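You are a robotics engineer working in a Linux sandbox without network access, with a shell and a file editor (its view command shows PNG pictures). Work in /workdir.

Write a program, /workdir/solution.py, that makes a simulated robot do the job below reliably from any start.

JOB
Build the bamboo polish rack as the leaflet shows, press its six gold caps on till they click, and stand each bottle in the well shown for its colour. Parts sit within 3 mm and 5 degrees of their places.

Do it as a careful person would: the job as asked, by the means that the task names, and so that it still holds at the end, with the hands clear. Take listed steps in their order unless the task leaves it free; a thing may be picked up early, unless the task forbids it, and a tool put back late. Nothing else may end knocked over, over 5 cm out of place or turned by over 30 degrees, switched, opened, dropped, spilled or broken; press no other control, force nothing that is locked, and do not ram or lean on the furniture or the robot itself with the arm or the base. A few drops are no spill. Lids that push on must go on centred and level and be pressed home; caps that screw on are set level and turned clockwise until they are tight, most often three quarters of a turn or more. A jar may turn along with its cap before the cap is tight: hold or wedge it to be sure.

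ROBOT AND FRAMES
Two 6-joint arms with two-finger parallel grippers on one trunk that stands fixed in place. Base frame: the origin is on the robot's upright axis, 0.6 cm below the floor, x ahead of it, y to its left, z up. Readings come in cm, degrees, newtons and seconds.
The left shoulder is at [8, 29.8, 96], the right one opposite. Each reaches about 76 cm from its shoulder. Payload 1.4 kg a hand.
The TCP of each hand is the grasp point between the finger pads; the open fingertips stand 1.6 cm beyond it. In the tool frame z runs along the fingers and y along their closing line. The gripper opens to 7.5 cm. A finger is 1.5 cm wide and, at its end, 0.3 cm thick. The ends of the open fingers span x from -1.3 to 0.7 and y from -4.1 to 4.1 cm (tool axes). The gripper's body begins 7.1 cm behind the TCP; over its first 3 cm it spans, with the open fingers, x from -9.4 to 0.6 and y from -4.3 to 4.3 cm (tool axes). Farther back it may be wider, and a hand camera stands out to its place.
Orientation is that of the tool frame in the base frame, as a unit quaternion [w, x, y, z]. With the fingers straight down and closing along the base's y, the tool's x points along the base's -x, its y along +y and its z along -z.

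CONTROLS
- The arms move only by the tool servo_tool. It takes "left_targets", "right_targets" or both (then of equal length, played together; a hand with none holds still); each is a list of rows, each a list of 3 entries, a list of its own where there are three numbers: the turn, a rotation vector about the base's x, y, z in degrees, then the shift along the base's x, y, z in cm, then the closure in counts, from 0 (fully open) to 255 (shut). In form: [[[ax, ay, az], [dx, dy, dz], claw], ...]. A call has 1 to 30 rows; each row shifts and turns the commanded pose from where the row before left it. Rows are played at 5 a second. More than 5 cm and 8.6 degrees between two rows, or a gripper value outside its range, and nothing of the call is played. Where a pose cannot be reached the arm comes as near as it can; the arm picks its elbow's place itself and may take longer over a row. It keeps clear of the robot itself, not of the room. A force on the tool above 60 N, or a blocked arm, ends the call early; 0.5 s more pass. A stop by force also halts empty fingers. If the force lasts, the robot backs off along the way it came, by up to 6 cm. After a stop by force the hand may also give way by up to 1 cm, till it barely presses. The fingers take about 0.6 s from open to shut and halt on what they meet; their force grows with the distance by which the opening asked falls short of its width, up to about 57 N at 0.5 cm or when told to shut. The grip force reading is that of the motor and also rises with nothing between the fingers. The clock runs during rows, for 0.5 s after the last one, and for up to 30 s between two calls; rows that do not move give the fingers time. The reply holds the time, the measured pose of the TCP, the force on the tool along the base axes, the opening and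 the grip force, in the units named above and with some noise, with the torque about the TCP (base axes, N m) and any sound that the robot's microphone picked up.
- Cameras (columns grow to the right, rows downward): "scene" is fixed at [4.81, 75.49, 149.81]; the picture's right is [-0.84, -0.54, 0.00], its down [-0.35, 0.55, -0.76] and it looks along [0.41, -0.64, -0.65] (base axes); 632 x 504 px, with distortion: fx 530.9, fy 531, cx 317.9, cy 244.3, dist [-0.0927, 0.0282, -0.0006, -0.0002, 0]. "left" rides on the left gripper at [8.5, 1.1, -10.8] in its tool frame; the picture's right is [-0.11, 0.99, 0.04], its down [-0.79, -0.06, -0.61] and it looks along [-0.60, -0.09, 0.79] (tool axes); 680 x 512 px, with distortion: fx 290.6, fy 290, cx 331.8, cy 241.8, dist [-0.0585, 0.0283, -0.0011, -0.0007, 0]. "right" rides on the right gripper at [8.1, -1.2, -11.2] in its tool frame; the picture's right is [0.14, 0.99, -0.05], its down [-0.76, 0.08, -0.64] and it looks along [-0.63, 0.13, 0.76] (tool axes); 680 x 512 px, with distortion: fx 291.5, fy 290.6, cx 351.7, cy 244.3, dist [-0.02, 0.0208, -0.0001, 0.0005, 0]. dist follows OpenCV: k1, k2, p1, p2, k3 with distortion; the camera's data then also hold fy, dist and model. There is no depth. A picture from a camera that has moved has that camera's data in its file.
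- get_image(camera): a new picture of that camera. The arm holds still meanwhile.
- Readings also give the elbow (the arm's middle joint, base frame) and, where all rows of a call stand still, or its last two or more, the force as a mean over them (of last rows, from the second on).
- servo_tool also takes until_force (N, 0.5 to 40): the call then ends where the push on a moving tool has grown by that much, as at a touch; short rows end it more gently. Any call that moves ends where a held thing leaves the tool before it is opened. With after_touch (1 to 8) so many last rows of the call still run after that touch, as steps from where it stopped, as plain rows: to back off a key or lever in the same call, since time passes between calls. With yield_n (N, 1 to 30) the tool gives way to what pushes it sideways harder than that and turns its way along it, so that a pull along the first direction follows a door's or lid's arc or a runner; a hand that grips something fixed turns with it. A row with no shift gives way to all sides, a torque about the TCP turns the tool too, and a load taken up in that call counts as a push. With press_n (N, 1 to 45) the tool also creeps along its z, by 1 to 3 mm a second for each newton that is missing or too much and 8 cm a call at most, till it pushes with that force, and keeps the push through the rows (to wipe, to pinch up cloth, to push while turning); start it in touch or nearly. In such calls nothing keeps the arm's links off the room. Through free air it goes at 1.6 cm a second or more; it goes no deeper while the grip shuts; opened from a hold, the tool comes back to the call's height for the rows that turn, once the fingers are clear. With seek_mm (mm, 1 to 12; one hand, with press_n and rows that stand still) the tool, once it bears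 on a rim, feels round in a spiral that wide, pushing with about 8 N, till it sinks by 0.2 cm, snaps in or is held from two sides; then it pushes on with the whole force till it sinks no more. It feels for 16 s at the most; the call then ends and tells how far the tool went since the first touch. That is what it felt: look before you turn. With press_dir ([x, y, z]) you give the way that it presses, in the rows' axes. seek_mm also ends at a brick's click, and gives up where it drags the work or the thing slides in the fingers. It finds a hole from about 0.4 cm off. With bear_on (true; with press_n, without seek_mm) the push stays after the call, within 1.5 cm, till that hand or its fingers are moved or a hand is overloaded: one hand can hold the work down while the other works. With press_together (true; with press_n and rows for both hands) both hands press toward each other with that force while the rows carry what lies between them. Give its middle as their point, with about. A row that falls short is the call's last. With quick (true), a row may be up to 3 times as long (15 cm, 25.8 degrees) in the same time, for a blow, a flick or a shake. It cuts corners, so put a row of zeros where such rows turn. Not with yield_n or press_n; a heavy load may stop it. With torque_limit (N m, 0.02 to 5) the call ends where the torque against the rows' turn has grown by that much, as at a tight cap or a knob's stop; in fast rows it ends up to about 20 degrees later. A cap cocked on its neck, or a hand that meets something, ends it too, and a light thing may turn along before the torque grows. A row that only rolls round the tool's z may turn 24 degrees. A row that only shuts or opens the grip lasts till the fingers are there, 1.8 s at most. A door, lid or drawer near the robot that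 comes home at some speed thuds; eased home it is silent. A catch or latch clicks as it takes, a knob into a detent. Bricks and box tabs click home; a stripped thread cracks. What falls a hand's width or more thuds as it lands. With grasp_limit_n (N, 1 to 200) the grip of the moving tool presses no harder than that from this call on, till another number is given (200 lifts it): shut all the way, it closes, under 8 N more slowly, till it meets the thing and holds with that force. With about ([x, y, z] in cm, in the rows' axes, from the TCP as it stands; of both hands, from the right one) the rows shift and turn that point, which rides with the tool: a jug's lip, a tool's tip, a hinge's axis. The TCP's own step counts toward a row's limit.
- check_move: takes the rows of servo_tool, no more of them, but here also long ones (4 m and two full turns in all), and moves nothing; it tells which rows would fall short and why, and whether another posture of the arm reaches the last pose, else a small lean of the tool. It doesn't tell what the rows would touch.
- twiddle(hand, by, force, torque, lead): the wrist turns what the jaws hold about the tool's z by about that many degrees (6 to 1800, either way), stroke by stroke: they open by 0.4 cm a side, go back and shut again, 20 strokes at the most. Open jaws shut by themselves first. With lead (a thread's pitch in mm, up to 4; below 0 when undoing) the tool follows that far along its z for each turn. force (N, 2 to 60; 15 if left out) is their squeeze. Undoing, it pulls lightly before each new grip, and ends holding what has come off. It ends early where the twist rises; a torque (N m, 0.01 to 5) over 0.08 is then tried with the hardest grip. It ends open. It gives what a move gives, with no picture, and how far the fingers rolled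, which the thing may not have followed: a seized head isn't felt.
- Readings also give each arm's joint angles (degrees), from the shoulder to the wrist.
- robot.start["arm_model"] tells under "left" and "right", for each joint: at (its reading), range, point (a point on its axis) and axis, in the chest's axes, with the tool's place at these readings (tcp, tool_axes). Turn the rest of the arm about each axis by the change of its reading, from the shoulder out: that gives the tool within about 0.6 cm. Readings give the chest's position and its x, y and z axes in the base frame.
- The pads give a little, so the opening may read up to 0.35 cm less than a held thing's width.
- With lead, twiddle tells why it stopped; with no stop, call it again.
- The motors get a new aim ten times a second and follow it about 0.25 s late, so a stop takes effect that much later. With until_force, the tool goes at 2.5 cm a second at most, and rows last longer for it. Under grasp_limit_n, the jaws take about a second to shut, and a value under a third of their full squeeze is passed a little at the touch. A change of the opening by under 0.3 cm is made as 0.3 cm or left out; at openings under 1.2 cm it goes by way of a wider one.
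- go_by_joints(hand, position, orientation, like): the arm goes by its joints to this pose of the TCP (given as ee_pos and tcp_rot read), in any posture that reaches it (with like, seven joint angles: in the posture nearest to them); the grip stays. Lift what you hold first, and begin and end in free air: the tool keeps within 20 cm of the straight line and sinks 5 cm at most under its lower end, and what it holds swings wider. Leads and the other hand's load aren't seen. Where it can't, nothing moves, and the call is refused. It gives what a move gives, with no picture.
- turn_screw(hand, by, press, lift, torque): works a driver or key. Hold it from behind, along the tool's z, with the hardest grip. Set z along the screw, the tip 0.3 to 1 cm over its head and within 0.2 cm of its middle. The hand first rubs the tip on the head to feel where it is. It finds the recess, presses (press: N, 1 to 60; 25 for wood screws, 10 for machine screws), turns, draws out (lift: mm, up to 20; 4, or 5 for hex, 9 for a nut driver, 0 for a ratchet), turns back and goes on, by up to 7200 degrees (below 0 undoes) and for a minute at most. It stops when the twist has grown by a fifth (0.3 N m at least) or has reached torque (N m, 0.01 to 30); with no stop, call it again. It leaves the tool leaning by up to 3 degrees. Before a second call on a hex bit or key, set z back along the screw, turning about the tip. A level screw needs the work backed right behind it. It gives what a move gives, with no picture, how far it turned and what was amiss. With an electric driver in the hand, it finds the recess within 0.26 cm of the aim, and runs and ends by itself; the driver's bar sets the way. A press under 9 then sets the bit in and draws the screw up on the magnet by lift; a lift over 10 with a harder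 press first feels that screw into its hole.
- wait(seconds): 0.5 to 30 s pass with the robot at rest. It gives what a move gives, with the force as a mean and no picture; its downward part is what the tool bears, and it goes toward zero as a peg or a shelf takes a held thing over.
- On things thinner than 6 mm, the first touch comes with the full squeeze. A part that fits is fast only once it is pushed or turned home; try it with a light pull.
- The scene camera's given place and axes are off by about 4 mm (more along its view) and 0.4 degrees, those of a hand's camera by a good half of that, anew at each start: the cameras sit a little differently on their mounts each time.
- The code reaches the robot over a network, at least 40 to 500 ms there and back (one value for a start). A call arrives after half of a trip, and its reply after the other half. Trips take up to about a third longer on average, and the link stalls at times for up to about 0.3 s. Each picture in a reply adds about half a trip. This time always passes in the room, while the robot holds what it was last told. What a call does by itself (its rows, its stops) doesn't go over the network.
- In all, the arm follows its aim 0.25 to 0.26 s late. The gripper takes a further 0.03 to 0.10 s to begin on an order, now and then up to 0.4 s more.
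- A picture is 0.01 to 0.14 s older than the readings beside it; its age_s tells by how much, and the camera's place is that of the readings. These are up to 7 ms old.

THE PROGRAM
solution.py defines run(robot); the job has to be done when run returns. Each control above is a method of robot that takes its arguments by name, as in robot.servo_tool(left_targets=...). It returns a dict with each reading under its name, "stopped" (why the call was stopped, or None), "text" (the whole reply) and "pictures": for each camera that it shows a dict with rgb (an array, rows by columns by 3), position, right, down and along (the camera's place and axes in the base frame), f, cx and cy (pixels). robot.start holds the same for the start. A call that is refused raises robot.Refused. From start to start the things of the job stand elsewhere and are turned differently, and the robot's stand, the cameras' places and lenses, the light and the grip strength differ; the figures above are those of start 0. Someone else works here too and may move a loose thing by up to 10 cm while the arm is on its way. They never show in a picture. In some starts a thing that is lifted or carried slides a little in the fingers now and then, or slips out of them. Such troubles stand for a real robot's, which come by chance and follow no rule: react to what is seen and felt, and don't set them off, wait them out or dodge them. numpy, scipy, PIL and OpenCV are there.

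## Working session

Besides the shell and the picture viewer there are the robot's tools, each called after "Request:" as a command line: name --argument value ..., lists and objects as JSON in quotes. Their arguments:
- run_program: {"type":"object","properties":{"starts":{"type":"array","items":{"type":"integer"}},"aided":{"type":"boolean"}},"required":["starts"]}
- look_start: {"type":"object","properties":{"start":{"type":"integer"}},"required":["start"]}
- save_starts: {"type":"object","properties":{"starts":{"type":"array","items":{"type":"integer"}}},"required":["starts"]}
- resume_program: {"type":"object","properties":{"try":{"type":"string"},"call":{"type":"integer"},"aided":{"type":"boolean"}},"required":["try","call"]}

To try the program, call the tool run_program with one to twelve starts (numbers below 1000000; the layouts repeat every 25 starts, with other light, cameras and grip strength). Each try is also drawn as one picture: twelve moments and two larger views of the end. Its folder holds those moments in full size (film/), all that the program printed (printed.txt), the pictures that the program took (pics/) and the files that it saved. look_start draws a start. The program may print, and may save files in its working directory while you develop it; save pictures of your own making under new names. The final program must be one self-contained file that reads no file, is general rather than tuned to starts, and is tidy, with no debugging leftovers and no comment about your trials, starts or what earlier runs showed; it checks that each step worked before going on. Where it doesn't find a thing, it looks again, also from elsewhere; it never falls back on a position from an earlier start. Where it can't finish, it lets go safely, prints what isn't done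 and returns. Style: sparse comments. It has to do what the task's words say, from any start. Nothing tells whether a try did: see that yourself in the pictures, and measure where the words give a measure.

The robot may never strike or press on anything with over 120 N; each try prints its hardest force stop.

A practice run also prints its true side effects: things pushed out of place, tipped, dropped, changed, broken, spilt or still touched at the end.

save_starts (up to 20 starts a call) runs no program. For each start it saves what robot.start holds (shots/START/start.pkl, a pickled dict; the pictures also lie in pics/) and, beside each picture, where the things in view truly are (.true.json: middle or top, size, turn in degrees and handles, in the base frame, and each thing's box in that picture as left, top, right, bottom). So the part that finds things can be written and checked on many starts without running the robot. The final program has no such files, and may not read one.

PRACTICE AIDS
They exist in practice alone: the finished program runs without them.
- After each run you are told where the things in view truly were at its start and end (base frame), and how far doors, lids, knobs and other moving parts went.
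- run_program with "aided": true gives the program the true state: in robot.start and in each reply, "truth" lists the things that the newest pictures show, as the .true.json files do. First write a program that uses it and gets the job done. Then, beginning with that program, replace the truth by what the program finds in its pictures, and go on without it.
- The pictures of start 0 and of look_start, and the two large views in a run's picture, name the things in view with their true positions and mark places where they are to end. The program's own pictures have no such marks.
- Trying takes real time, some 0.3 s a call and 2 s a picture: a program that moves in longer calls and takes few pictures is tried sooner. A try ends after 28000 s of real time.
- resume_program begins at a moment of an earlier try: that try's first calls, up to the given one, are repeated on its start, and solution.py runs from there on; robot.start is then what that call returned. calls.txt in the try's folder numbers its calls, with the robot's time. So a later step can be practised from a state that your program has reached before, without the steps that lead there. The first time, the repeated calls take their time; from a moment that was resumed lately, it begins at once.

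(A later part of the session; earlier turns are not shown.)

Request:
run_program --starts '[66,67,70,71,72,73,74,63]' --aided true

```text
start 66: the program ran to its end; ended at 1149 s after 916 calls; force stops 0; side effects: none; picture: runs/048_start66/film.png
truly, at the start (base frame, cm): rack base middle [44.4, -6.5, 75.6], turned -107.0 degrees; stepped side middle [53.1, 22.9, 80.0], turned -176.0 degrees; stepped side middle [58.0, 23.3, 80.0], turned -176.0 degrees; bamboo shelf middle [28.5, -33.8, 75.4], turned -86.0 degrees; gel polish bottle middle [32.9, 10.8, 78.1], turned 86.0 degrees; gel polish bottle middle [32.3, 30.8, 78.1], turned -151.0 degrees; gel polish bottle middle [48.1, 38.0, 78.1], turned -135.0 degrees; bamboo shelf middle [35.8, -31.1, 75.4], turned -94.0 degrees; gel polish bottle middle [28.0, 24.6, 78.1], turned -20.0 degrees; gel polish bottle middle [29.6, 18.2, 78.1], turned -55.0 degrees; gel polish bottle middle [33.5, 21.9, 78.1], turned 172.0 degrees; bamboo shelf middle [42.9, -34.2, 75.4], turned -102.0 degrees; gel polish bottle middle [41.6, 26.8, 78.1], turned -162.0 degrees; gel polish bottle middle [39.8, 14.9, 78.1], turned -108.0 degrees; gel polish bottle middle [41.2, 34.1, 78.1], turned -1.0 degrees; locking cap middle [56.5, -33.6, 75.6], turned 54.0 degrees
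truly, at the end (base frame, cm): rack base middle [44.4, -6.5, 75.6], turned -107.0 degrees; stepped side middle [53.1, 22.9, 80.0], turned -176.0 degrees; stepped side middle [58.0, 23.3, 80.0], turned -176.0 degrees; bamboo shelf middle [28.5, -33.8, 75.4], turned -86.0 degrees; gel polish bottle middle [32.9, 10.8, 78.1], turned 86.0 degrees; gel polish bottle middle [32.3, 30.8, 78.1], turned -151.0 degrees; gel polish bottle middle [48.1, 38.0, 78.1], turned -135.0 degrees; bamboo shelf middle [35.8, -31.1, 75.4], turned -94.0 degrees; gel polish bottle middle [28.0, 24.6, 78.1], turned -20.0 degrees; gel polish bottle middle [29.6, 18.2, 78.1], turned -55.0 degrees; gel polish bottle middle [33.5, 21.9, 78.1], turned 172.0 degrees; bamboo shelf middle [42.9, -34.2, 75.4], turned -102.0 degrees; gel polish bottle middle [41.6, 26.8, 78.1], turned -162.0 degrees; gel polish bottle middle [39.8, 14.9, 78.1], turned -108.0 degrees; gel polish bottle middle [41.2, 34.1, 78.1], turned -1.0 degrees; locking cap middle [56.5, -33.6, 75.6], turned 54.0 degrees
Trying again: the whole kit wasn't found.
Trying again: the whole kit wasn't found.
Trying again: the whole kit wasn't found.
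Trying again: the whole kit wasn't found.
Trying again: the whole kit wasn't found.
Trying again: the whole kit wasn't found.
Trying again: the whole kit wasn't found.
Trying again: the whole kit wasn't found.
GAVE UP
Not done: survey
Not done: fetch base
Not done: install side [1]
Not done: install side [-1]
Not done: install shelf [0]
Not done: install shelf [1]
Not done: install shelf [2]
Not done: install cap [2, -1]
Not done: install cap [2, 1]
Not done: install cap [1, -1]
Not done: install cap [1, 1]
Not done: install cap [0, -1]
Not done: install cap [0, 1]
Not done: press cap [0, 1]
Not done: press cap [1, 1]
Not done: press cap [2, 1]
Not done: press cap [0, -1]
Not done: press cap [1, -1]
Not done: press cap [2, -1]
Not done: install bottle [2, 2]
Not done: install bottle [2, 1]
Not done: install bottle [2, 0]
Not done: install bottle [1, 2]
Not done: install bottle [1, 1]
Not done: install bottle [1, 0]
Not done: install bottle [0, 2]
Not done: install bottle [0, 1]
Not done: install bottle [0, 0]
Not done: check bottles
Not done: withdraw

start 67: the program ran to its end; ended at 340 s after 219 calls; force stops 0; side effects: none; picture: runs/048_start67/film.png
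truly, at the start (base frame, cm): rack base middle [48.8, 8.8, 75.8], turned -95.0 degrees; stepped side middle [54.6, 33.0, 80.3], turned -163.0 degrees; stepped side middle [59.4, 34.5, 80.3], turned -163.0 degrees; bamboo shelf middle [32.9, -18.8, 75.6], turned -98.0 degrees; gel polish bottle middle [28.6, 46.2, 78.4], turned -160.0 degrees; gel polish bottle middle [35.8, 37.5, 78.4], turned -157.0 degrees; gel polish bottle middle [31.8, 25.9, 78.4], turned -124.0 degrees; bamboo shelf middle [40.9, -17.7, 75.6], turned -87.0 degrees; gel polish bottle middle [40.2, 43.0, 78.4], turned -176.0 degrees; gel polish bottle middle [40.1, 37.4, 78.4], turned 163.0 degrees; gel polish bottle middle [30.9, 19.1, 78.4], turned 26.0 degrees; bamboo shelf middle [50.4, -19.3, 75.6], turned -82.0 degrees; gel polish bottle middle [36.5, 47.5, 78.4], turned -74.0 degrees; gel polish bottle middle [35.9, 30.9, 78.4], turned 100.0 degrees; gel polish bottle middle [46.7, 24.3, 78.4], turned 145.0 degrees; locking cap middle [73.5, -21.2, 75.8], turned -127.0 degrees
truly, at the end (base frame, cm): rack base middle [40.7, 14.4, 75.8], turned -101.0 degrees; stepped side middle [38.9, 5.4, 80.5], turned -102.0 degrees; stepped side middle [42.6, 23.3, 80.5], turned -101.0 degrees; bamboo shelf middle [36.0, 15.3, 79.0], turned -101.0 degrees; gel polish bottle middle [28.6, 46.2, 78.4], turned -160.0 degrees; gel polish bottle middle [35.8, 37.5, 78.4], turned -157.0 degrees; gel polish bottle middle [31.8, 25.9, 78.4], turned -124.0 degrees; bamboo shelf middle [43.5, 12.3, 81.2], turned -108.0 degrees; gel polish bottle middle [40.2, 43.0, 78.4], turned -176.0 degrees; gel polish bottle middle [40.1, 37.4, 78.4], turned 163.0 degrees; gel polish bottle middle [30.7, 19.2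, 78.4], turned 26.0 degrees; bamboo shelf middle [50.4, -19.3, 75.6], turned -82.0 degrees; gel polish bottle middle [36.5, 47.5, 78.4], turned -74.0 degrees; gel polish bottle middle [35.9, 30.9, 78.4], turned 100.0 degrees; gel polish bottle middle [47.0, 26.2, 78.4], turned 145.0 degrees; locking cap middle [73.5, -21.2, 75.8], turned -127.0 degrees
Trying again: dropped.
Trying again: dropped.
Trying again: the right arm fell short.
Trying again: the right arm fell short.
Trying again: the right arm fell short.
Trying again: the right arm fell short.
Trying again: the right arm fell short.
Trying again: the right arm fell short.
Trying again: a part isn't where it was.
GAVE UP
Not done: install shelf [1]
Not done: install shelf [2]
Not done: install cap [2, -1]
Not done: install cap [2, 1]
Not done: install cap [1, -1]
Not done: install cap [1, 1]
Not done: install cap [0, -1]
Not done: install cap [0, 1]
Not done: press cap [0, 1]
Not done: press cap [1, 1]
Not done: press cap [2, 1]
Not done: press cap [0, -1]
Not done: press cap [1, -1]
Not done: press cap [2, -1]
Not done: install bottle [2, 2]
Not done: install bottle [2, 1]
Not done: install bottle [2, 0]
Not done: install bottle [1, 2]
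Not done: install bottle [1, 1]
Not done: install bottle [1, 0]
Not done: install bottle [0, 2]
Not done: install bottle [0, 1]
Not done: install bottle [0, 0]
Not done: check bottles
Not done: withdraw

start 70: the program ran to its end; ended at 1090 s after 670 calls; force stops 0; side effects: none; picture: runs/048_start70/film.png
truly, at the start (base frame, cm): rack base middle [47.1, 4.4, 76.1], turned -93.0 degrees; stepped side middle [55.5, 29.7, 80.5], turned 180.0 degrees; stepped side middle [60.4, 29.7, 80.5], turned 180.0 degrees; bamboo shelf middle [31.0, -23.8, 75.9], turned -93.0 degrees; gel polish bottle middle [43.4, 33.7, 78.7], turned -78.0 degrees; gel polish bottle middle [29.3, 34.8, 78.7], turned -57.0 degrees; gel polish bottle middle [29.0, 29.3, 78.7], turned -88.0 degrees; bamboo shelf middle [38.2, -21.9, 75.9], turned -97.0 degrees; gel polish bottle middle [29.0, -3.0, 78.7], turned -122.0 degrees; gel polish bottle middle [29.8, 23.7, 78.7], turned -180.0 degrees; gel polish bottle middle [37.2, 31.4, 78.7], turned -140.0 degrees; bamboo shelf middle [48.1, -24.1, 75.9], turned -79.0 degrees; gel polish bottle middle [34.4, 16.0, 78.7], turned -61.0 degrees; gel polish bottle middle [38.4, 26.1, 78.7], turned 175.0 degrees; gel polish bottle middle [37.5, 42.8, 78.7], turned 18.0 degrees; locking cap middle [52.5, -36.6, 76.1], turned 136.0 degrees
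truly, at the end (base frame, cm): rack base middle [42.5, 1.8, 76.1], turned -92.0 degrees; stepped side middle [42.3, -7.2, 80.7], turned -92.0 degrees; stepped side middle [42.8, 10.8, 80.7], turned -92.0 degrees; bamboo shelf middle [37.8, 2.0, 79.2], turned -91.0 degrees; gel polish bottle middle [43.4, 33.7, 78.7], turned -78.0 degrees; gel polish bottle middle [29.3, 34.8, 78.7], turned -57.0 degrees; gel polish bottle middle [29.0, 29.3, 78.7], turned -88.0 degrees; bamboo shelf middle [42.5, 1.8, 81.7], turned -91.0 degrees; gel polish bottle middle [29.0, -3.0, 78.7], turned -122.0 degrees; gel polish bottle middle [29.8, 23.7, 78.7], turned -180.0 degrees; gel polish bottle middle [37.2, 31.4, 78.7], turned -140.0 degrees; bamboo shelf middle [47.3, 1.7, 84.2], turned 89.0 degrees; gel polish bottle middle [45.1, 22.2, 78.7], turned -58.0 degrees; gel polish bottle middle [38.4, 26.1, 78.7], turned 175.0 degrees; gel polish bottle middle [37.5, 42.8, 78.7], turned 18.0 degrees; locking cap middle [47.6, 10.6, 85.7], turned -153.0 degrees
Trying again: dropped.
Trying again: the cap wouldn't go in.
Trying again: the cap wouldn't go in.
Trying again: the cap wouldn't go in.
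Trying again: the cap wouldn't go in.
Trying again: the cap wouldn't go in.
Trying again: the cap wouldn't go in.
Trying again: the cap wouldn't go in.
GAVE UP
Not done: install cap [1, -1]
Not done: install cap [1, 1]
Not done: install cap [0, -1]
Not done: install cap [0, 1]
Not done: press cap [0, 1]
Not done: press cap [1, 1]
Not done: press cap [2, 1]
Not done: press cap [0, -1]
Not done: press cap [1, -1]
Not done: press cap [2, -1]
Not done: install bottle [2, 2]
Not done: install bottle [2, 1]
Not done: install bottle [2, 0]
Not done: install bottle [1, 2]
Not done: install bottle [1, 1]
Not done: install bottle [1, 0]
Not done: install bottle [0, 2]
Not done: install bottle [0, 1]
Not done: install bottle [0, 0]
Not done: check bottles
Not done: withdraw

start 71: the program ran to its end; ended at 1195 s after 697 calls; force stops 0; side effects: rack cap on the floor; picture: runs/048_start71/film.png
truly, at the start (base frame, cm): rack base middle [46.4, -0.6, 75.7], turned -108.0 degrees; stepped side middle [54.4, 21.7, 80.2], turned -167.0 degrees; stepped side middle [59.4, 22.8, 80.2], turned -167.0 degrees; bamboo shelf middle [28.6, -29.1, 75.5], turned -83.0 degrees; gel polish bottle middle [49.3, 32.5, 78.3], turned -75.0 degrees; gel polish bottle middle [33.0, 34.4, 78.3], turned -95.0 degrees; gel polish bottle middle [54.5, 34.4, 78.3], turned -59.0 degrees; bamboo shelf middle [36.8, -26.4, 75.5], turned -91.0 degrees; gel polish bottle middle [29.2, 17.4, 78.3], turned -66.0 degrees; gel polish bottle middle [32.8, 22.8, 78.3], turned -3.0 degrees; gel polish bottle middle [37.4, 32.6, 78.3], turned -37.0 degrees; bamboo shelf middle [46.2, -26.2, 75.5], turned -103.0 degrees; gel polish bottle middle [38.2, 16.9, 78.3], turned 29.0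 degrees; gel polish bottle middle [33.3, 46.0, 78.3], turned -101.0 degrees; gel polish bottle middle [33.2, 8.6, 78.3], turned 154.0 degrees; locking cap middle [48.2, -44.3, 75.6], turned -75.0 degrees
truly, at the end (base frame, cm): rack base middle [41.2, 1.7, 75.7], turned -94.0 degrees; stepped side middle [40.6, -7.5, 80.4], turned -94.0 degrees; stepped side middle [41.9, 10.9, 80.4], turned -94.0 degrees; bamboo shelf middle [36.3, 2.1, 78.9], turned 86.0 degrees; gel polish bottle middle [49.3, 32.5, 78.3], turned -75.0 degrees; gel polish bottle middle [54.5, 34.4, 78.3], turned -59.0 degrees; bamboo shelf middle [41.2, 1.7, 81.4], turned -94.0 degrees; gel polish bottle middle [29.2, 17.4, 78.3], turned -66.0 degrees; gel polish bottle middle [32.8, 22.8, 78.3], turned -3.0 degrees; gel polish bottle middle [37.4, 32.6, 78.3], turned -37.0 degrees; bamboo shelf middle [46.1, 1.4, 84.0], turned -94.0 degrees; gel polish bottle middle [38.2, 16.9, 78.3], turned 29.0 degrees; gel polish bottle middle [42.0, 22.0, 78.3], turned -178.0 degrees; locking cap middle [46.9, 10.6, 85.5], turned 4.0 degrees; locking cap middle [42.0, 11.0, 83.0], turned 119.0 degrees; locking cap middle [45.4, -7.8, 85.5], turned 37.0 degrees
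Trying again: dropped.
Trying again: dropped.
Trying again: dropped.
Trying again: dropped.
Trying again: the left arm fell short.
Trying again: dropped.
Trying again: the cap wasn't gripped.
Trying again: there is no way to move a cap.
Trying again: there is no way to move a cap.
Trying again: there is no way to move a cap.
GAVE UP
Not done: install cap [1, 1]
Not done: install cap [0, -1]
Not done: install cap [0, 1]
Not done: press cap [0, 1]
Not done: press cap [1, 1]
Not done: press cap [2, 1]
Not done: press cap [0, -1]
Not done: press cap [1, -1]
Not done: press cap [2, -1]
Not done: install bottle [2, 2]
Not done: install bottle [2, 1]
Not done: install bottle [2, 0]
Not done: install bottle [1, 2]
Not done: install bottle [1, 1]
Not done: install bottle [1, 0]
Not done: install bottle [0, 2]
Not done: install bottle [0, 1]
Not done: install bottle [0, 0]
Not done: check bottles
Not done: withdraw

start 72: the program ran to its end; ended at 756 s after 365 calls; force stops 0; side effects: none; picture: runs/048_start72/film.png
truly, at the start (base frame, cm): rack base middle [47.4, 8.0, 75.6], turned -72.0 degrees; stepped side middle [49.2, 38.4, 79.9], turned -169.0 degrees; stepped side middle [53.9, 39.3, 79.9], turned -169.0 degrees; bamboo shelf middle [32.9, -22.0, 75.3], turned -79.0 degrees; gel polish bottle middle [29.3, 30.2, 78.0], turned -14.0 degrees; gel polish bottle middle [31.7, 19.8, 78.0], turned 95.0 degrees; gel polish bottle middle [46.2, 50.2, 78.0], turned -137.0 degrees; bamboo shelf middle [42.0, -26.6, 75.3], turned -78.0 degrees; gel polish bottle middle [26.3, 21.3, 78.0], turned -6.0 degrees; gel polish bottle middle [39.6, 24.3, 78.0], turned -113.0 degrees; gel polish bottle middle [37.3, 49.7, 78.0], turned -57.0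 degrees; bamboo shelf middle [50.8, -20.8, 75.3], turned -70.0 degrees; gel polish bottle middle [37.3, 33.2, 78.0], turned 22.0 degrees; gel polish bottle middle [28.6, 35.4, 78.0], turned 66.0 degrees; gel polish bottle middle [33.4, 39.8, 78.0], turned 22.0 degrees; locking cap middle [54.9, -37.6, 75.5], turned -23.0 degrees
truly, at the end (base frame, cm): rack base middle [38.5, 6.4, 75.6], turned -88.0 degrees; stepped side middle [38.8, -2.3, 80.1], turned -88.0 degrees; stepped side middle [38.3, 15.1, 80.1], turned -88.0 degrees; bamboo shelf middle [33.9, 6.3, 78.6], turned -88.0 degrees; gel polish bottle middle [29.3, 30.2, 78.0], turned -14.0 degrees; gel polish bottle middle [31.7, 19.8, 78.0], turned 95.0 degrees; gel polish bottle middle [46.2, 50.2, 78.0], turned -137.0 degrees; bamboo shelf middle [38.6, 6.4, 81.0], turned 92.0 degrees; gel polish bottle middle [26.3, 21.3, 78.0], turned -6.0 degrees; gel polish bottle middle [39.6, 24.3, 78.0], turned -113.0 degrees; gel polish bottle middle [37.3, 49.7, 78.0], turned -57.0 degrees; bamboo shelf middle [43.2, 6.6, 83.4], turned 92.0 degrees; gel polish bottle middle [37.3, 33.2, 78.0], turned 22.0 degrees; gel polish bottle middle [28.6, 35.4, 78.0], turned 66.0 degrees; gel polish bottle middle [33.4, 39.8, 78.0], turned 22.0 degrees; locking cap middle [54.9, -37.6, 75.5], turned -23.0 degrees
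Trying again: dropped.
Trying again: the cap wouldn't go in.
Trying again: a cap can't be reached.
Trying again: a cap can't be reached.
Trying again: a cap can't be reached.
Trying again: a cap can't be reached.
Trying again: a cap can't be reached.
Trying again: a cap can't be reached.
GAVE UP
Not done: install cap [2, -1]
Not done: install cap [2, 1]
Not done: install cap [1, -1]
Not done: install cap [1, 1]
Not done: install cap [0, -1]
Not done: install cap [0, 1]
Not done: press cap [0, 1]
Not done: press cap [1, 1]
Not done: press cap [2, 1]
Not done: press cap [0, -1]
Not done: press cap [1, -1]
Not done: press cap [2, -1]
Not done: install bottle [2, 2]
Not done: install bottle [2, 1]
Not done: install bottle [2, 0]
Not done: install bottle [1, 2]
Not done: install bottle [1, 1]
Not done: install bottle [1, 0]
Not done: install bottle [0, 2]
Not done: install bottle [0, 1]
Not done: install bottle [0, 0]
Not done: check bottles
Not done: withdraw

start 73: the program ran to its end; ended at 607 s after 376 calls; force stops 0; side effects: none; picture: runs/048_start73/film.png
truly, at the start (base frame, cm): rack base middle [52.1, 10.3, 75.2], turned -75.0 degrees; stepped side middle [54.8, 38.7, 79.6], turned -143.0 degrees; stepped side middle [58.7, 41.7, 79.6], turned -143.0 degrees; bamboo shelf middle [38.2, -17.9, 75.0], turned -89.0 degrees; gel polish bottle middle [30.4, 33.3, 77.7], turned 59.0 degrees; gel polish bottle middle [43.9, 35.6, 77.7], turned 62.0 degrees; gel polish bottle middle [48.3, 30.8, 77.7], turned 136.0 degrees; bamboo shelf middle [46.9, -19.3, 75.0], turned -83.0 degrees; gel polish bottle middle [29.5, 25.4, 77.7], turned -173.0 degrees; gel polish bottle middle [33.9, 15.7, 77.7], turned -56.0 degrees; gel polish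 bottle middle [38.4, 48.9, 77.7], turned -27.0 degrees; bamboo shelf middle [54.3, -14.8, 75.0], turned -82.0 degrees; gel polish bottle middle [35.9, 42.2, 77.7], turned 97.0 degrees; gel polish bottle middle [41.6, 53.1, 77.7], turned 173.0 degrees; gel polish bottle middle [36.6, 24.6, 77.7], turned 138.0 degrees; locking cap middle [75.8, -22.0, 75.1], turned 141.0 degrees
truly, at the end (base frame, cm): rack base middle [41.9, 15.5, 75.2], turned -93.0 degrees; stepped side middle [41.5, 6.5, 79.8], turned -93.0 degrees; stepped side middle [42.4, 24.5, 79.8], turned -93.0 degrees; bamboo shelf middle [37.2, 15.8, 78.3], turned -93.0 degrees; gel polish bottle middle [30.4, 33.3, 77.7], turned 59.0 degrees; gel polish bottle middle [43.9, 35.6, 77.7], turned 62.0 degrees; gel polish bottle middle [48.3, 30.8, 77.7], turned 136.0 degrees; bamboo shelf middle [42.0, 15.5, 80.8], turned -93.0 degrees; gel polish bottle middle [29.5, 25.4, 77.7], turned -173.0 degrees; gel polish bottle middle [36.2, 36.1, 77.7], turned -6.0 degrees; gel polish bottle middle [38.4, 48.9, 77.7], turned -27.0 degrees; bamboo shelf middle [46.8, 15.2, 83.3], turned -93.0 degrees; gel polish bottle middle [35.9, 42.2, 77.7], turned 97.0 degrees; gel polish bottle middle [41.6, 53.1, 77.7], turned 173.0 degrees; gel polish bottle middle [40.2, 40.2, 77.7], turned 173.0 degrees; locking cap middle [75.8, -22.0, 75.1], turned 141.0 degrees
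Trying again: a part isn't where it was.
Trying again: the right arm was stopped: stopped in row 5 (right hand): the held thing left the tool; the commanded pose is now the measured one.
Trying again: dropped.
Trying again: the cap wasn't gripped.
Trying again: the left arm fell short.
Trying again: the left arm fell short.
Trying again: the left arm fell short.
Trying again: the cap wasn't gripped.
Trying again: the cap wasn't gripped.
Trying again: the cap wasn't gripped.
GAVE UP
Not done: install cap [2, -1]
Not done: install cap [2, 1]
Not done: install cap [1, -1]
Not done: install cap [1, 1]
Not done: install cap [0, -1]
Not done: install cap [0, 1]
Not done: press cap [0, 1]
Not done: press cap [1, 1]
Not done: press cap [2, 1]
Not done: press cap [0, -1]
Not done: press cap [1, -1]
Not done: press cap [2, -1]
Not done: install bottle [2, 2]
Not done: install bottle [2, 1]
Not done: install bottle [2, 0]
Not done: install bottle [1, 2]
Not done: install bottle [1, 1]
Not done: install bottle [1, 0]
Not done: install bottle [0, 2]
Not done: install bottle [0, 1]
Not done: install bottle [0, 0]
Not done: check bottles
Not done: withdraw

start 74: the program ran to its end; ended at 1480 s after 970 calls; force stops 0; side effects: none; picture: runs/048_start74/film.png
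truly, at the start (base frame, cm): rack base middle [49.2, -7.6, 75.9], turned -89.0 degrees; stepped side middle [53.8, 16.8, 80.4], turned -179.0 degrees; stepped side middle [58.9, 16.9, 80.4], turned -179.0 degrees; bamboo shelf middle [30.9, -33.5, 75.6], turned -84.0 degrees; gel polish bottle middle [41.0, 14.3, 78.5], turned -83.0 degrees; gel polish bottle middle [38.1, 38.3, 78.5], turned -63.0 degrees; gel polish bottle middle [31.6, 14.9, 78.5], turned -142.0 degrees; bamboo shelf middle [37.8, -32.6, 75.6], turned -84.0 degrees; gel polish bottle middle [50.6, 32.5, 78.5], turned -106.0 degrees; gel polish bottle middle [38.2, 22.7, 78.5], turned 152.0 degrees; gel polish bottle middle [32.8, 4.9, 78.5], turned 132.0 degrees; bamboo shelf middle [48.4, -32.3, 75.6], turned -88.0 degrees; gel polish bottle middle [37.0, 9.7, 78.5], turned -10.0 degrees; gel polish bottle middle [32.4, 31.3, 78.5], turned -34.0 degrees; gel polish bottle middle [31.3, 19.3, 78.5], turned -125.0 degrees; locking cap middle [68.3, -42.2, 75.8], turned -106.0 degrees
truly, at the end (base frame, cm): rack base middle [40.2, -5.5, 75.9], turned -87.0 degrees; stepped side middle [40.7, -14.6, 80.6], turned -87.0 degrees; stepped side middle [39.8, 3.6, 80.6], turned -87.0 degrees; bamboo shelf middle [35.4, -5.8, 79.1], turned 93.0 degrees; gel polish bottle middle [41.1, 15.9, 78.5], turned -100.0 degrees; gel polish bottle middle [38.1, 38.3, 78.5], turned -63.0 degrees; gel polish bottle middle [31.6, 14.9, 78.5], turned -142.0 degrees; bamboo shelf middle [40.3, -5.5, 81.6], turned 93.0 degrees; gel polish bottle middle [50.6, 32.5, 78.5], turned -106.0 degrees; gel polish bottle middle [38.2, 22.7, 78.5], turned 152.0 degrees; gel polish bottle middle [37.5, 7.3, 76.5],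 turned 104.0 degrees; bamboo shelf middle [45.1, -5.3, 84.1], turned 93.0 degrees; gel polish bottle middle [37.2, 10.1, 78.5], turned -9.0 degrees; gel polish bottle middle [32.4, 31.3, 78.5], turned -34.0 degrees; gel polish bottle middle [31.3, 19.3, 78.5], turned -125.0 degrees; locking cap middle [68.3, -42.2, 75.8], turned -106.0 degrees
Trying again: dropped.
Trying again: a bottle wasn't found again.
Trying again: dropped.
Trying again: a part isn't where it was.
Trying again: the cap wasn't gripped.
Trying again: the right arm fell short.
Trying again: the right arm fell short.
Trying again: dropped.
Trying again: the right arm fell short.
Trying again: the cap wouldn't go in.
Trying again: the cap wouldn't go in.
Trying again: the cap wouldn't go in.
Trying again: the cap wouldn't go in.
Trying again: the cap wouldn't go in.
Trying again: the cap wouldn't go in.
GAVE UP
Not done: install cap [2, 1]
Not done: install cap [1, -1]
Not done: install cap [1, 1]
Not done: install cap [0, -1]
Not done: install cap [0, 1]
Not done: press cap [0, 1]
Not done: press cap [1, 1]
Not done: press cap [2, 1]
Not done: press cap [0, -1]
Not done: press cap [1, -1]
Not done: press cap [2, -1]
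Not done: install bottle [2, 2]
Not done: install bottle [2, 1]
Not done: install bottle [2, 0]
Not done: install bottle [1, 2]
Not done: install bottle [1, 1]
Not done: install bottle [1, 0]
Not done: install bottle [0, 2]
Not done: install bottle [0, 1]
Not done: install bottle [0, 0]
Not done: check bottles
Not done: withdraw

start 63: the program ran to its end; ended at 549 s after 336 calls; force stops 0; side effects: none; picture: runs/048_start63/film.png
truly, at the start (base frame, cm): rack base middle [47.2, 4.9, 75.0], turned -79.0 degrees; stepped side middle [54.1, 32.9, 79.5], turned 173.0 degrees; stepped side middle [59.1, 32.3, 79.5], turned 173.0 degrees; bamboo shelf middle [35.7, -25.0, 74.7], turned -82.0 degrees; gel polish bottle middle [28.1, 13.3, 77.6], turned -146.0 degrees; gel polish bottle middle [37.5, 42.4, 77.6], turned -39.0 degrees; gel polish bottle middle [27.6, 20.6, 77.6], turned 162.0 degrees; bamboo shelf middle [43.1, -24.0, 74.7], turned -80.0 degrees; gel polish bottle middle [32.9, 15.5, 77.6], turned -76.0 degrees; gel polish bottle middle [32.6, 32.5, 77.6], turned -115.0 degrees; gel polish bottle middle [46.0, 39.8, 77.6], turned 93.0 degrees; bamboo shelf middle [50.5, -23.2, 74.7], turned -81.0 degrees; gel polish bottle middle [29.8, 41.2, 77.6], turned -137.0 degrees; gel polish bottle middle [29.6, 25.8, 77.6], turned -154.0 degrees; gel polish bottle middle [40.7, 22.2, 77.6], turned -74.0 degrees; locking cap middle [59.1, -9.0, 74.9], turned -82.0 degrees
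truly, at the end (base frame, cm): rack base middle [40.8, 3.7, 75.0], turned -91.0 degrees; stepped side middle [40.6, -5.5, 79.7], turned -91.0 degrees; stepped side middle [41.0, 12.8, 79.7], turned -91.0 degrees; bamboo shelf middle [35.9, 3.8, 78.2], turned 89.0 degrees; gel polish bottle middle [28.1, 13.3, 77.6], turned -146.0 degrees; gel polish bottle middle [37.5, 42.4, 77.6], turned -39.0 degrees; gel polish bottle middle [27.6, 20.6, 77.6], turned 162.0 degrees; bamboo shelf middle [40.8, 3.7, 80.7], turned 89.0 degrees; gel polish bottle middle [32.6, 32.5, 77.6], turned -115.0 degrees; gel polish bottle middle [46.0, 39.8, 77.6], turned 93.0 degrees; bamboo shelf middle [45.6, 3.6, 83.2], turned 89.0 degrees; gel polish bottle middle [29.8, 41.2, 77.6], turned -137.0 degrees; gel polish bottle middle [29.6, 25.8, 77.6], turned -154.0 degrees; gel polish bottle middle [40.7, 22.2, 77.6], turned -74.0 degrees; locking cap middle [59.1, -9.0, 74.9], turned -82.0 degrees; locking cap middle [51.1, -4.1, 74.9], turned 102.0 degrees
Trying again: dropped.
Trying again: the right arm fell short.
Trying again: the right arm fell short.
Trying again: the right arm was stopped: stopped in row 5 (right hand): the held thing left the tool; the commanded pose is now the measured one.
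Trying again: a cap can't be reached.
Trying again: a cap can't be reached.
Trying again: a cap can't be reached.
Trying again: a cap can't be reached.
GAVE UP
Not done: install cap [2, 1]
Not done: install cap [1, -1]
Not done: install cap [1, 1]
Not done: install cap [0, -1]
Not done: install cap [0, 1]
Not done: press cap [0, 1]
Not done: press cap [1, 1]
Not done: press cap [2, 1]
Not done: press cap [0, -1]
Not done: press cap [1, -1]
Not done: press cap [2, -1]
Not done: install bottle [2, 2]
Not done: install bottle [2, 1]
Not done: install bottle [2, 0]
Not done: install bottle [1, 2]
Not done: install bottle [1, 1]
Not done: install bottle [1, 0]
Not done: install bottle [0, 2]
Not done: install bottle [0, 1]
Not done: install bottle [0, 0]
Not done: check bottles
Not done: withdraw
```

```bash
cd /workdir; head -50 runs/048_start66/out.txt | cut -c1-200; cat t45.py
```

```text
[38] base [(np.float64(1.88), array([42.85, -6.33,  0.  ])), (np.float64(1.94), array([45.53, -5.09,  0.  ]))]
[38] found shelf [ 43.2  -34.43   0.02] 78 1.12
[38] found shelf [ 36.03 -31.23  -0.05] 86 1.03
[38] found bottle [29.79 19.57  0.  ] -1 0.97
[38] found cap [ 60.73 -28.08  -0.11] -1 1.24
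[38] found cap [ 56.81 -32.46   0.21] -2 1.2
[38] found cap [ 56.21 -21.99  -0.01] -1 1.18
[38] found cap [ 62.74 -33.34   0.06] -2 1.18
[38] found cap [ 51.95 -23.29   0.03] -2 1.17
[76] found shelf [ 28.7  -32.61  -0.05] 94 1.18
[76] found bottle [33.2  12.12  0.04] 1 1.16
[76] found bottle [39.84 16.54  0.19] -3 0.98
[76] found bottle [33.98 23.72  0.09] 1 0.98
[114] found side [52.98 24.9   0.74] -176 1.04
[114] found cap [ 51.81 -22.93  -0.07] -5 1.24
[114] TROUBLE the whole kit wasn't found
[152] found bottle [41.4  29.05  0.11] -2 1.08
[152] found bottle [27.32 26.66 -0.12] -1 1.02
[190] found side [57.54 25.63  0.68] -175 1.14
[190] found bottle [46.35 40.73  0.17] 5 1.03
[228] TROUBLE the whole kit wasn't found
[256] resnap [-0.15  0.07 -0.15  0.06 -0.05 -0.17]
[267] found bottle [31.09 33.09 -0.05] 1 0.95
[343] TROUBLE the whole kit wasn't found
[457] TROUBLE the whole kit wasn't found
[571] TROUBLE the whole kit wasn't found
[685] TROUBLE the whole kit wasn't found
[799] TROUBLE the whole kit wasn't found
[829] resnap [ 0.04  0.1  -0.18  0.06 -0.13  0.07]
[904] resnap [-0.23  0.17 -0.31  0.21  0.12  0.14]
[915] TROUBLE the whole kit wasn't found
[915] Traceback (most recent call last):
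  File "solution.py", line 2448, in run
    job.build()
    ~~~~~~~~~^^
  File "solution.py", line 2332, in build
    action(*arguments)
    ~~~~~~^^^^^^^^^^^^
  File "solution.py", line 2304, in survey
    self.bottles = self.bench.survey()
                   ~~~~~~~~~~~~~~~~~^^
  File "solution.py", line 1508, in survey
    raise Trouble("the whole kit wasn't found")
<run_path>.Trouble: the whole kit wasn't found

[916] time 1016.6 88.18
from lib import *
import re
sol.note=lambda *a:None
for f in sorted(glob.glob('runs/04[3-7]*/state/*sweep.pkl')):
    run=f.split('/state')[0]
    b,views=load(f); b.learn_table_colour(views); ok=b.find_base(views) and b.find_kit(views)
    old=np.array([[float(x) for x in m.split()] for m in re.findall(r' found cap \[([^\]]*)\]',open(run+'/out.txt').read())])
    new=np.array([t.local[:3,3] for t in b.world.all(CAP)])
    print(run,ok,len(old),len(new),np.linalg.norm((new[:,None]-old)[...,:2],axis=2).min(1).max().round(2) if len(old) else '',flush=True)
```

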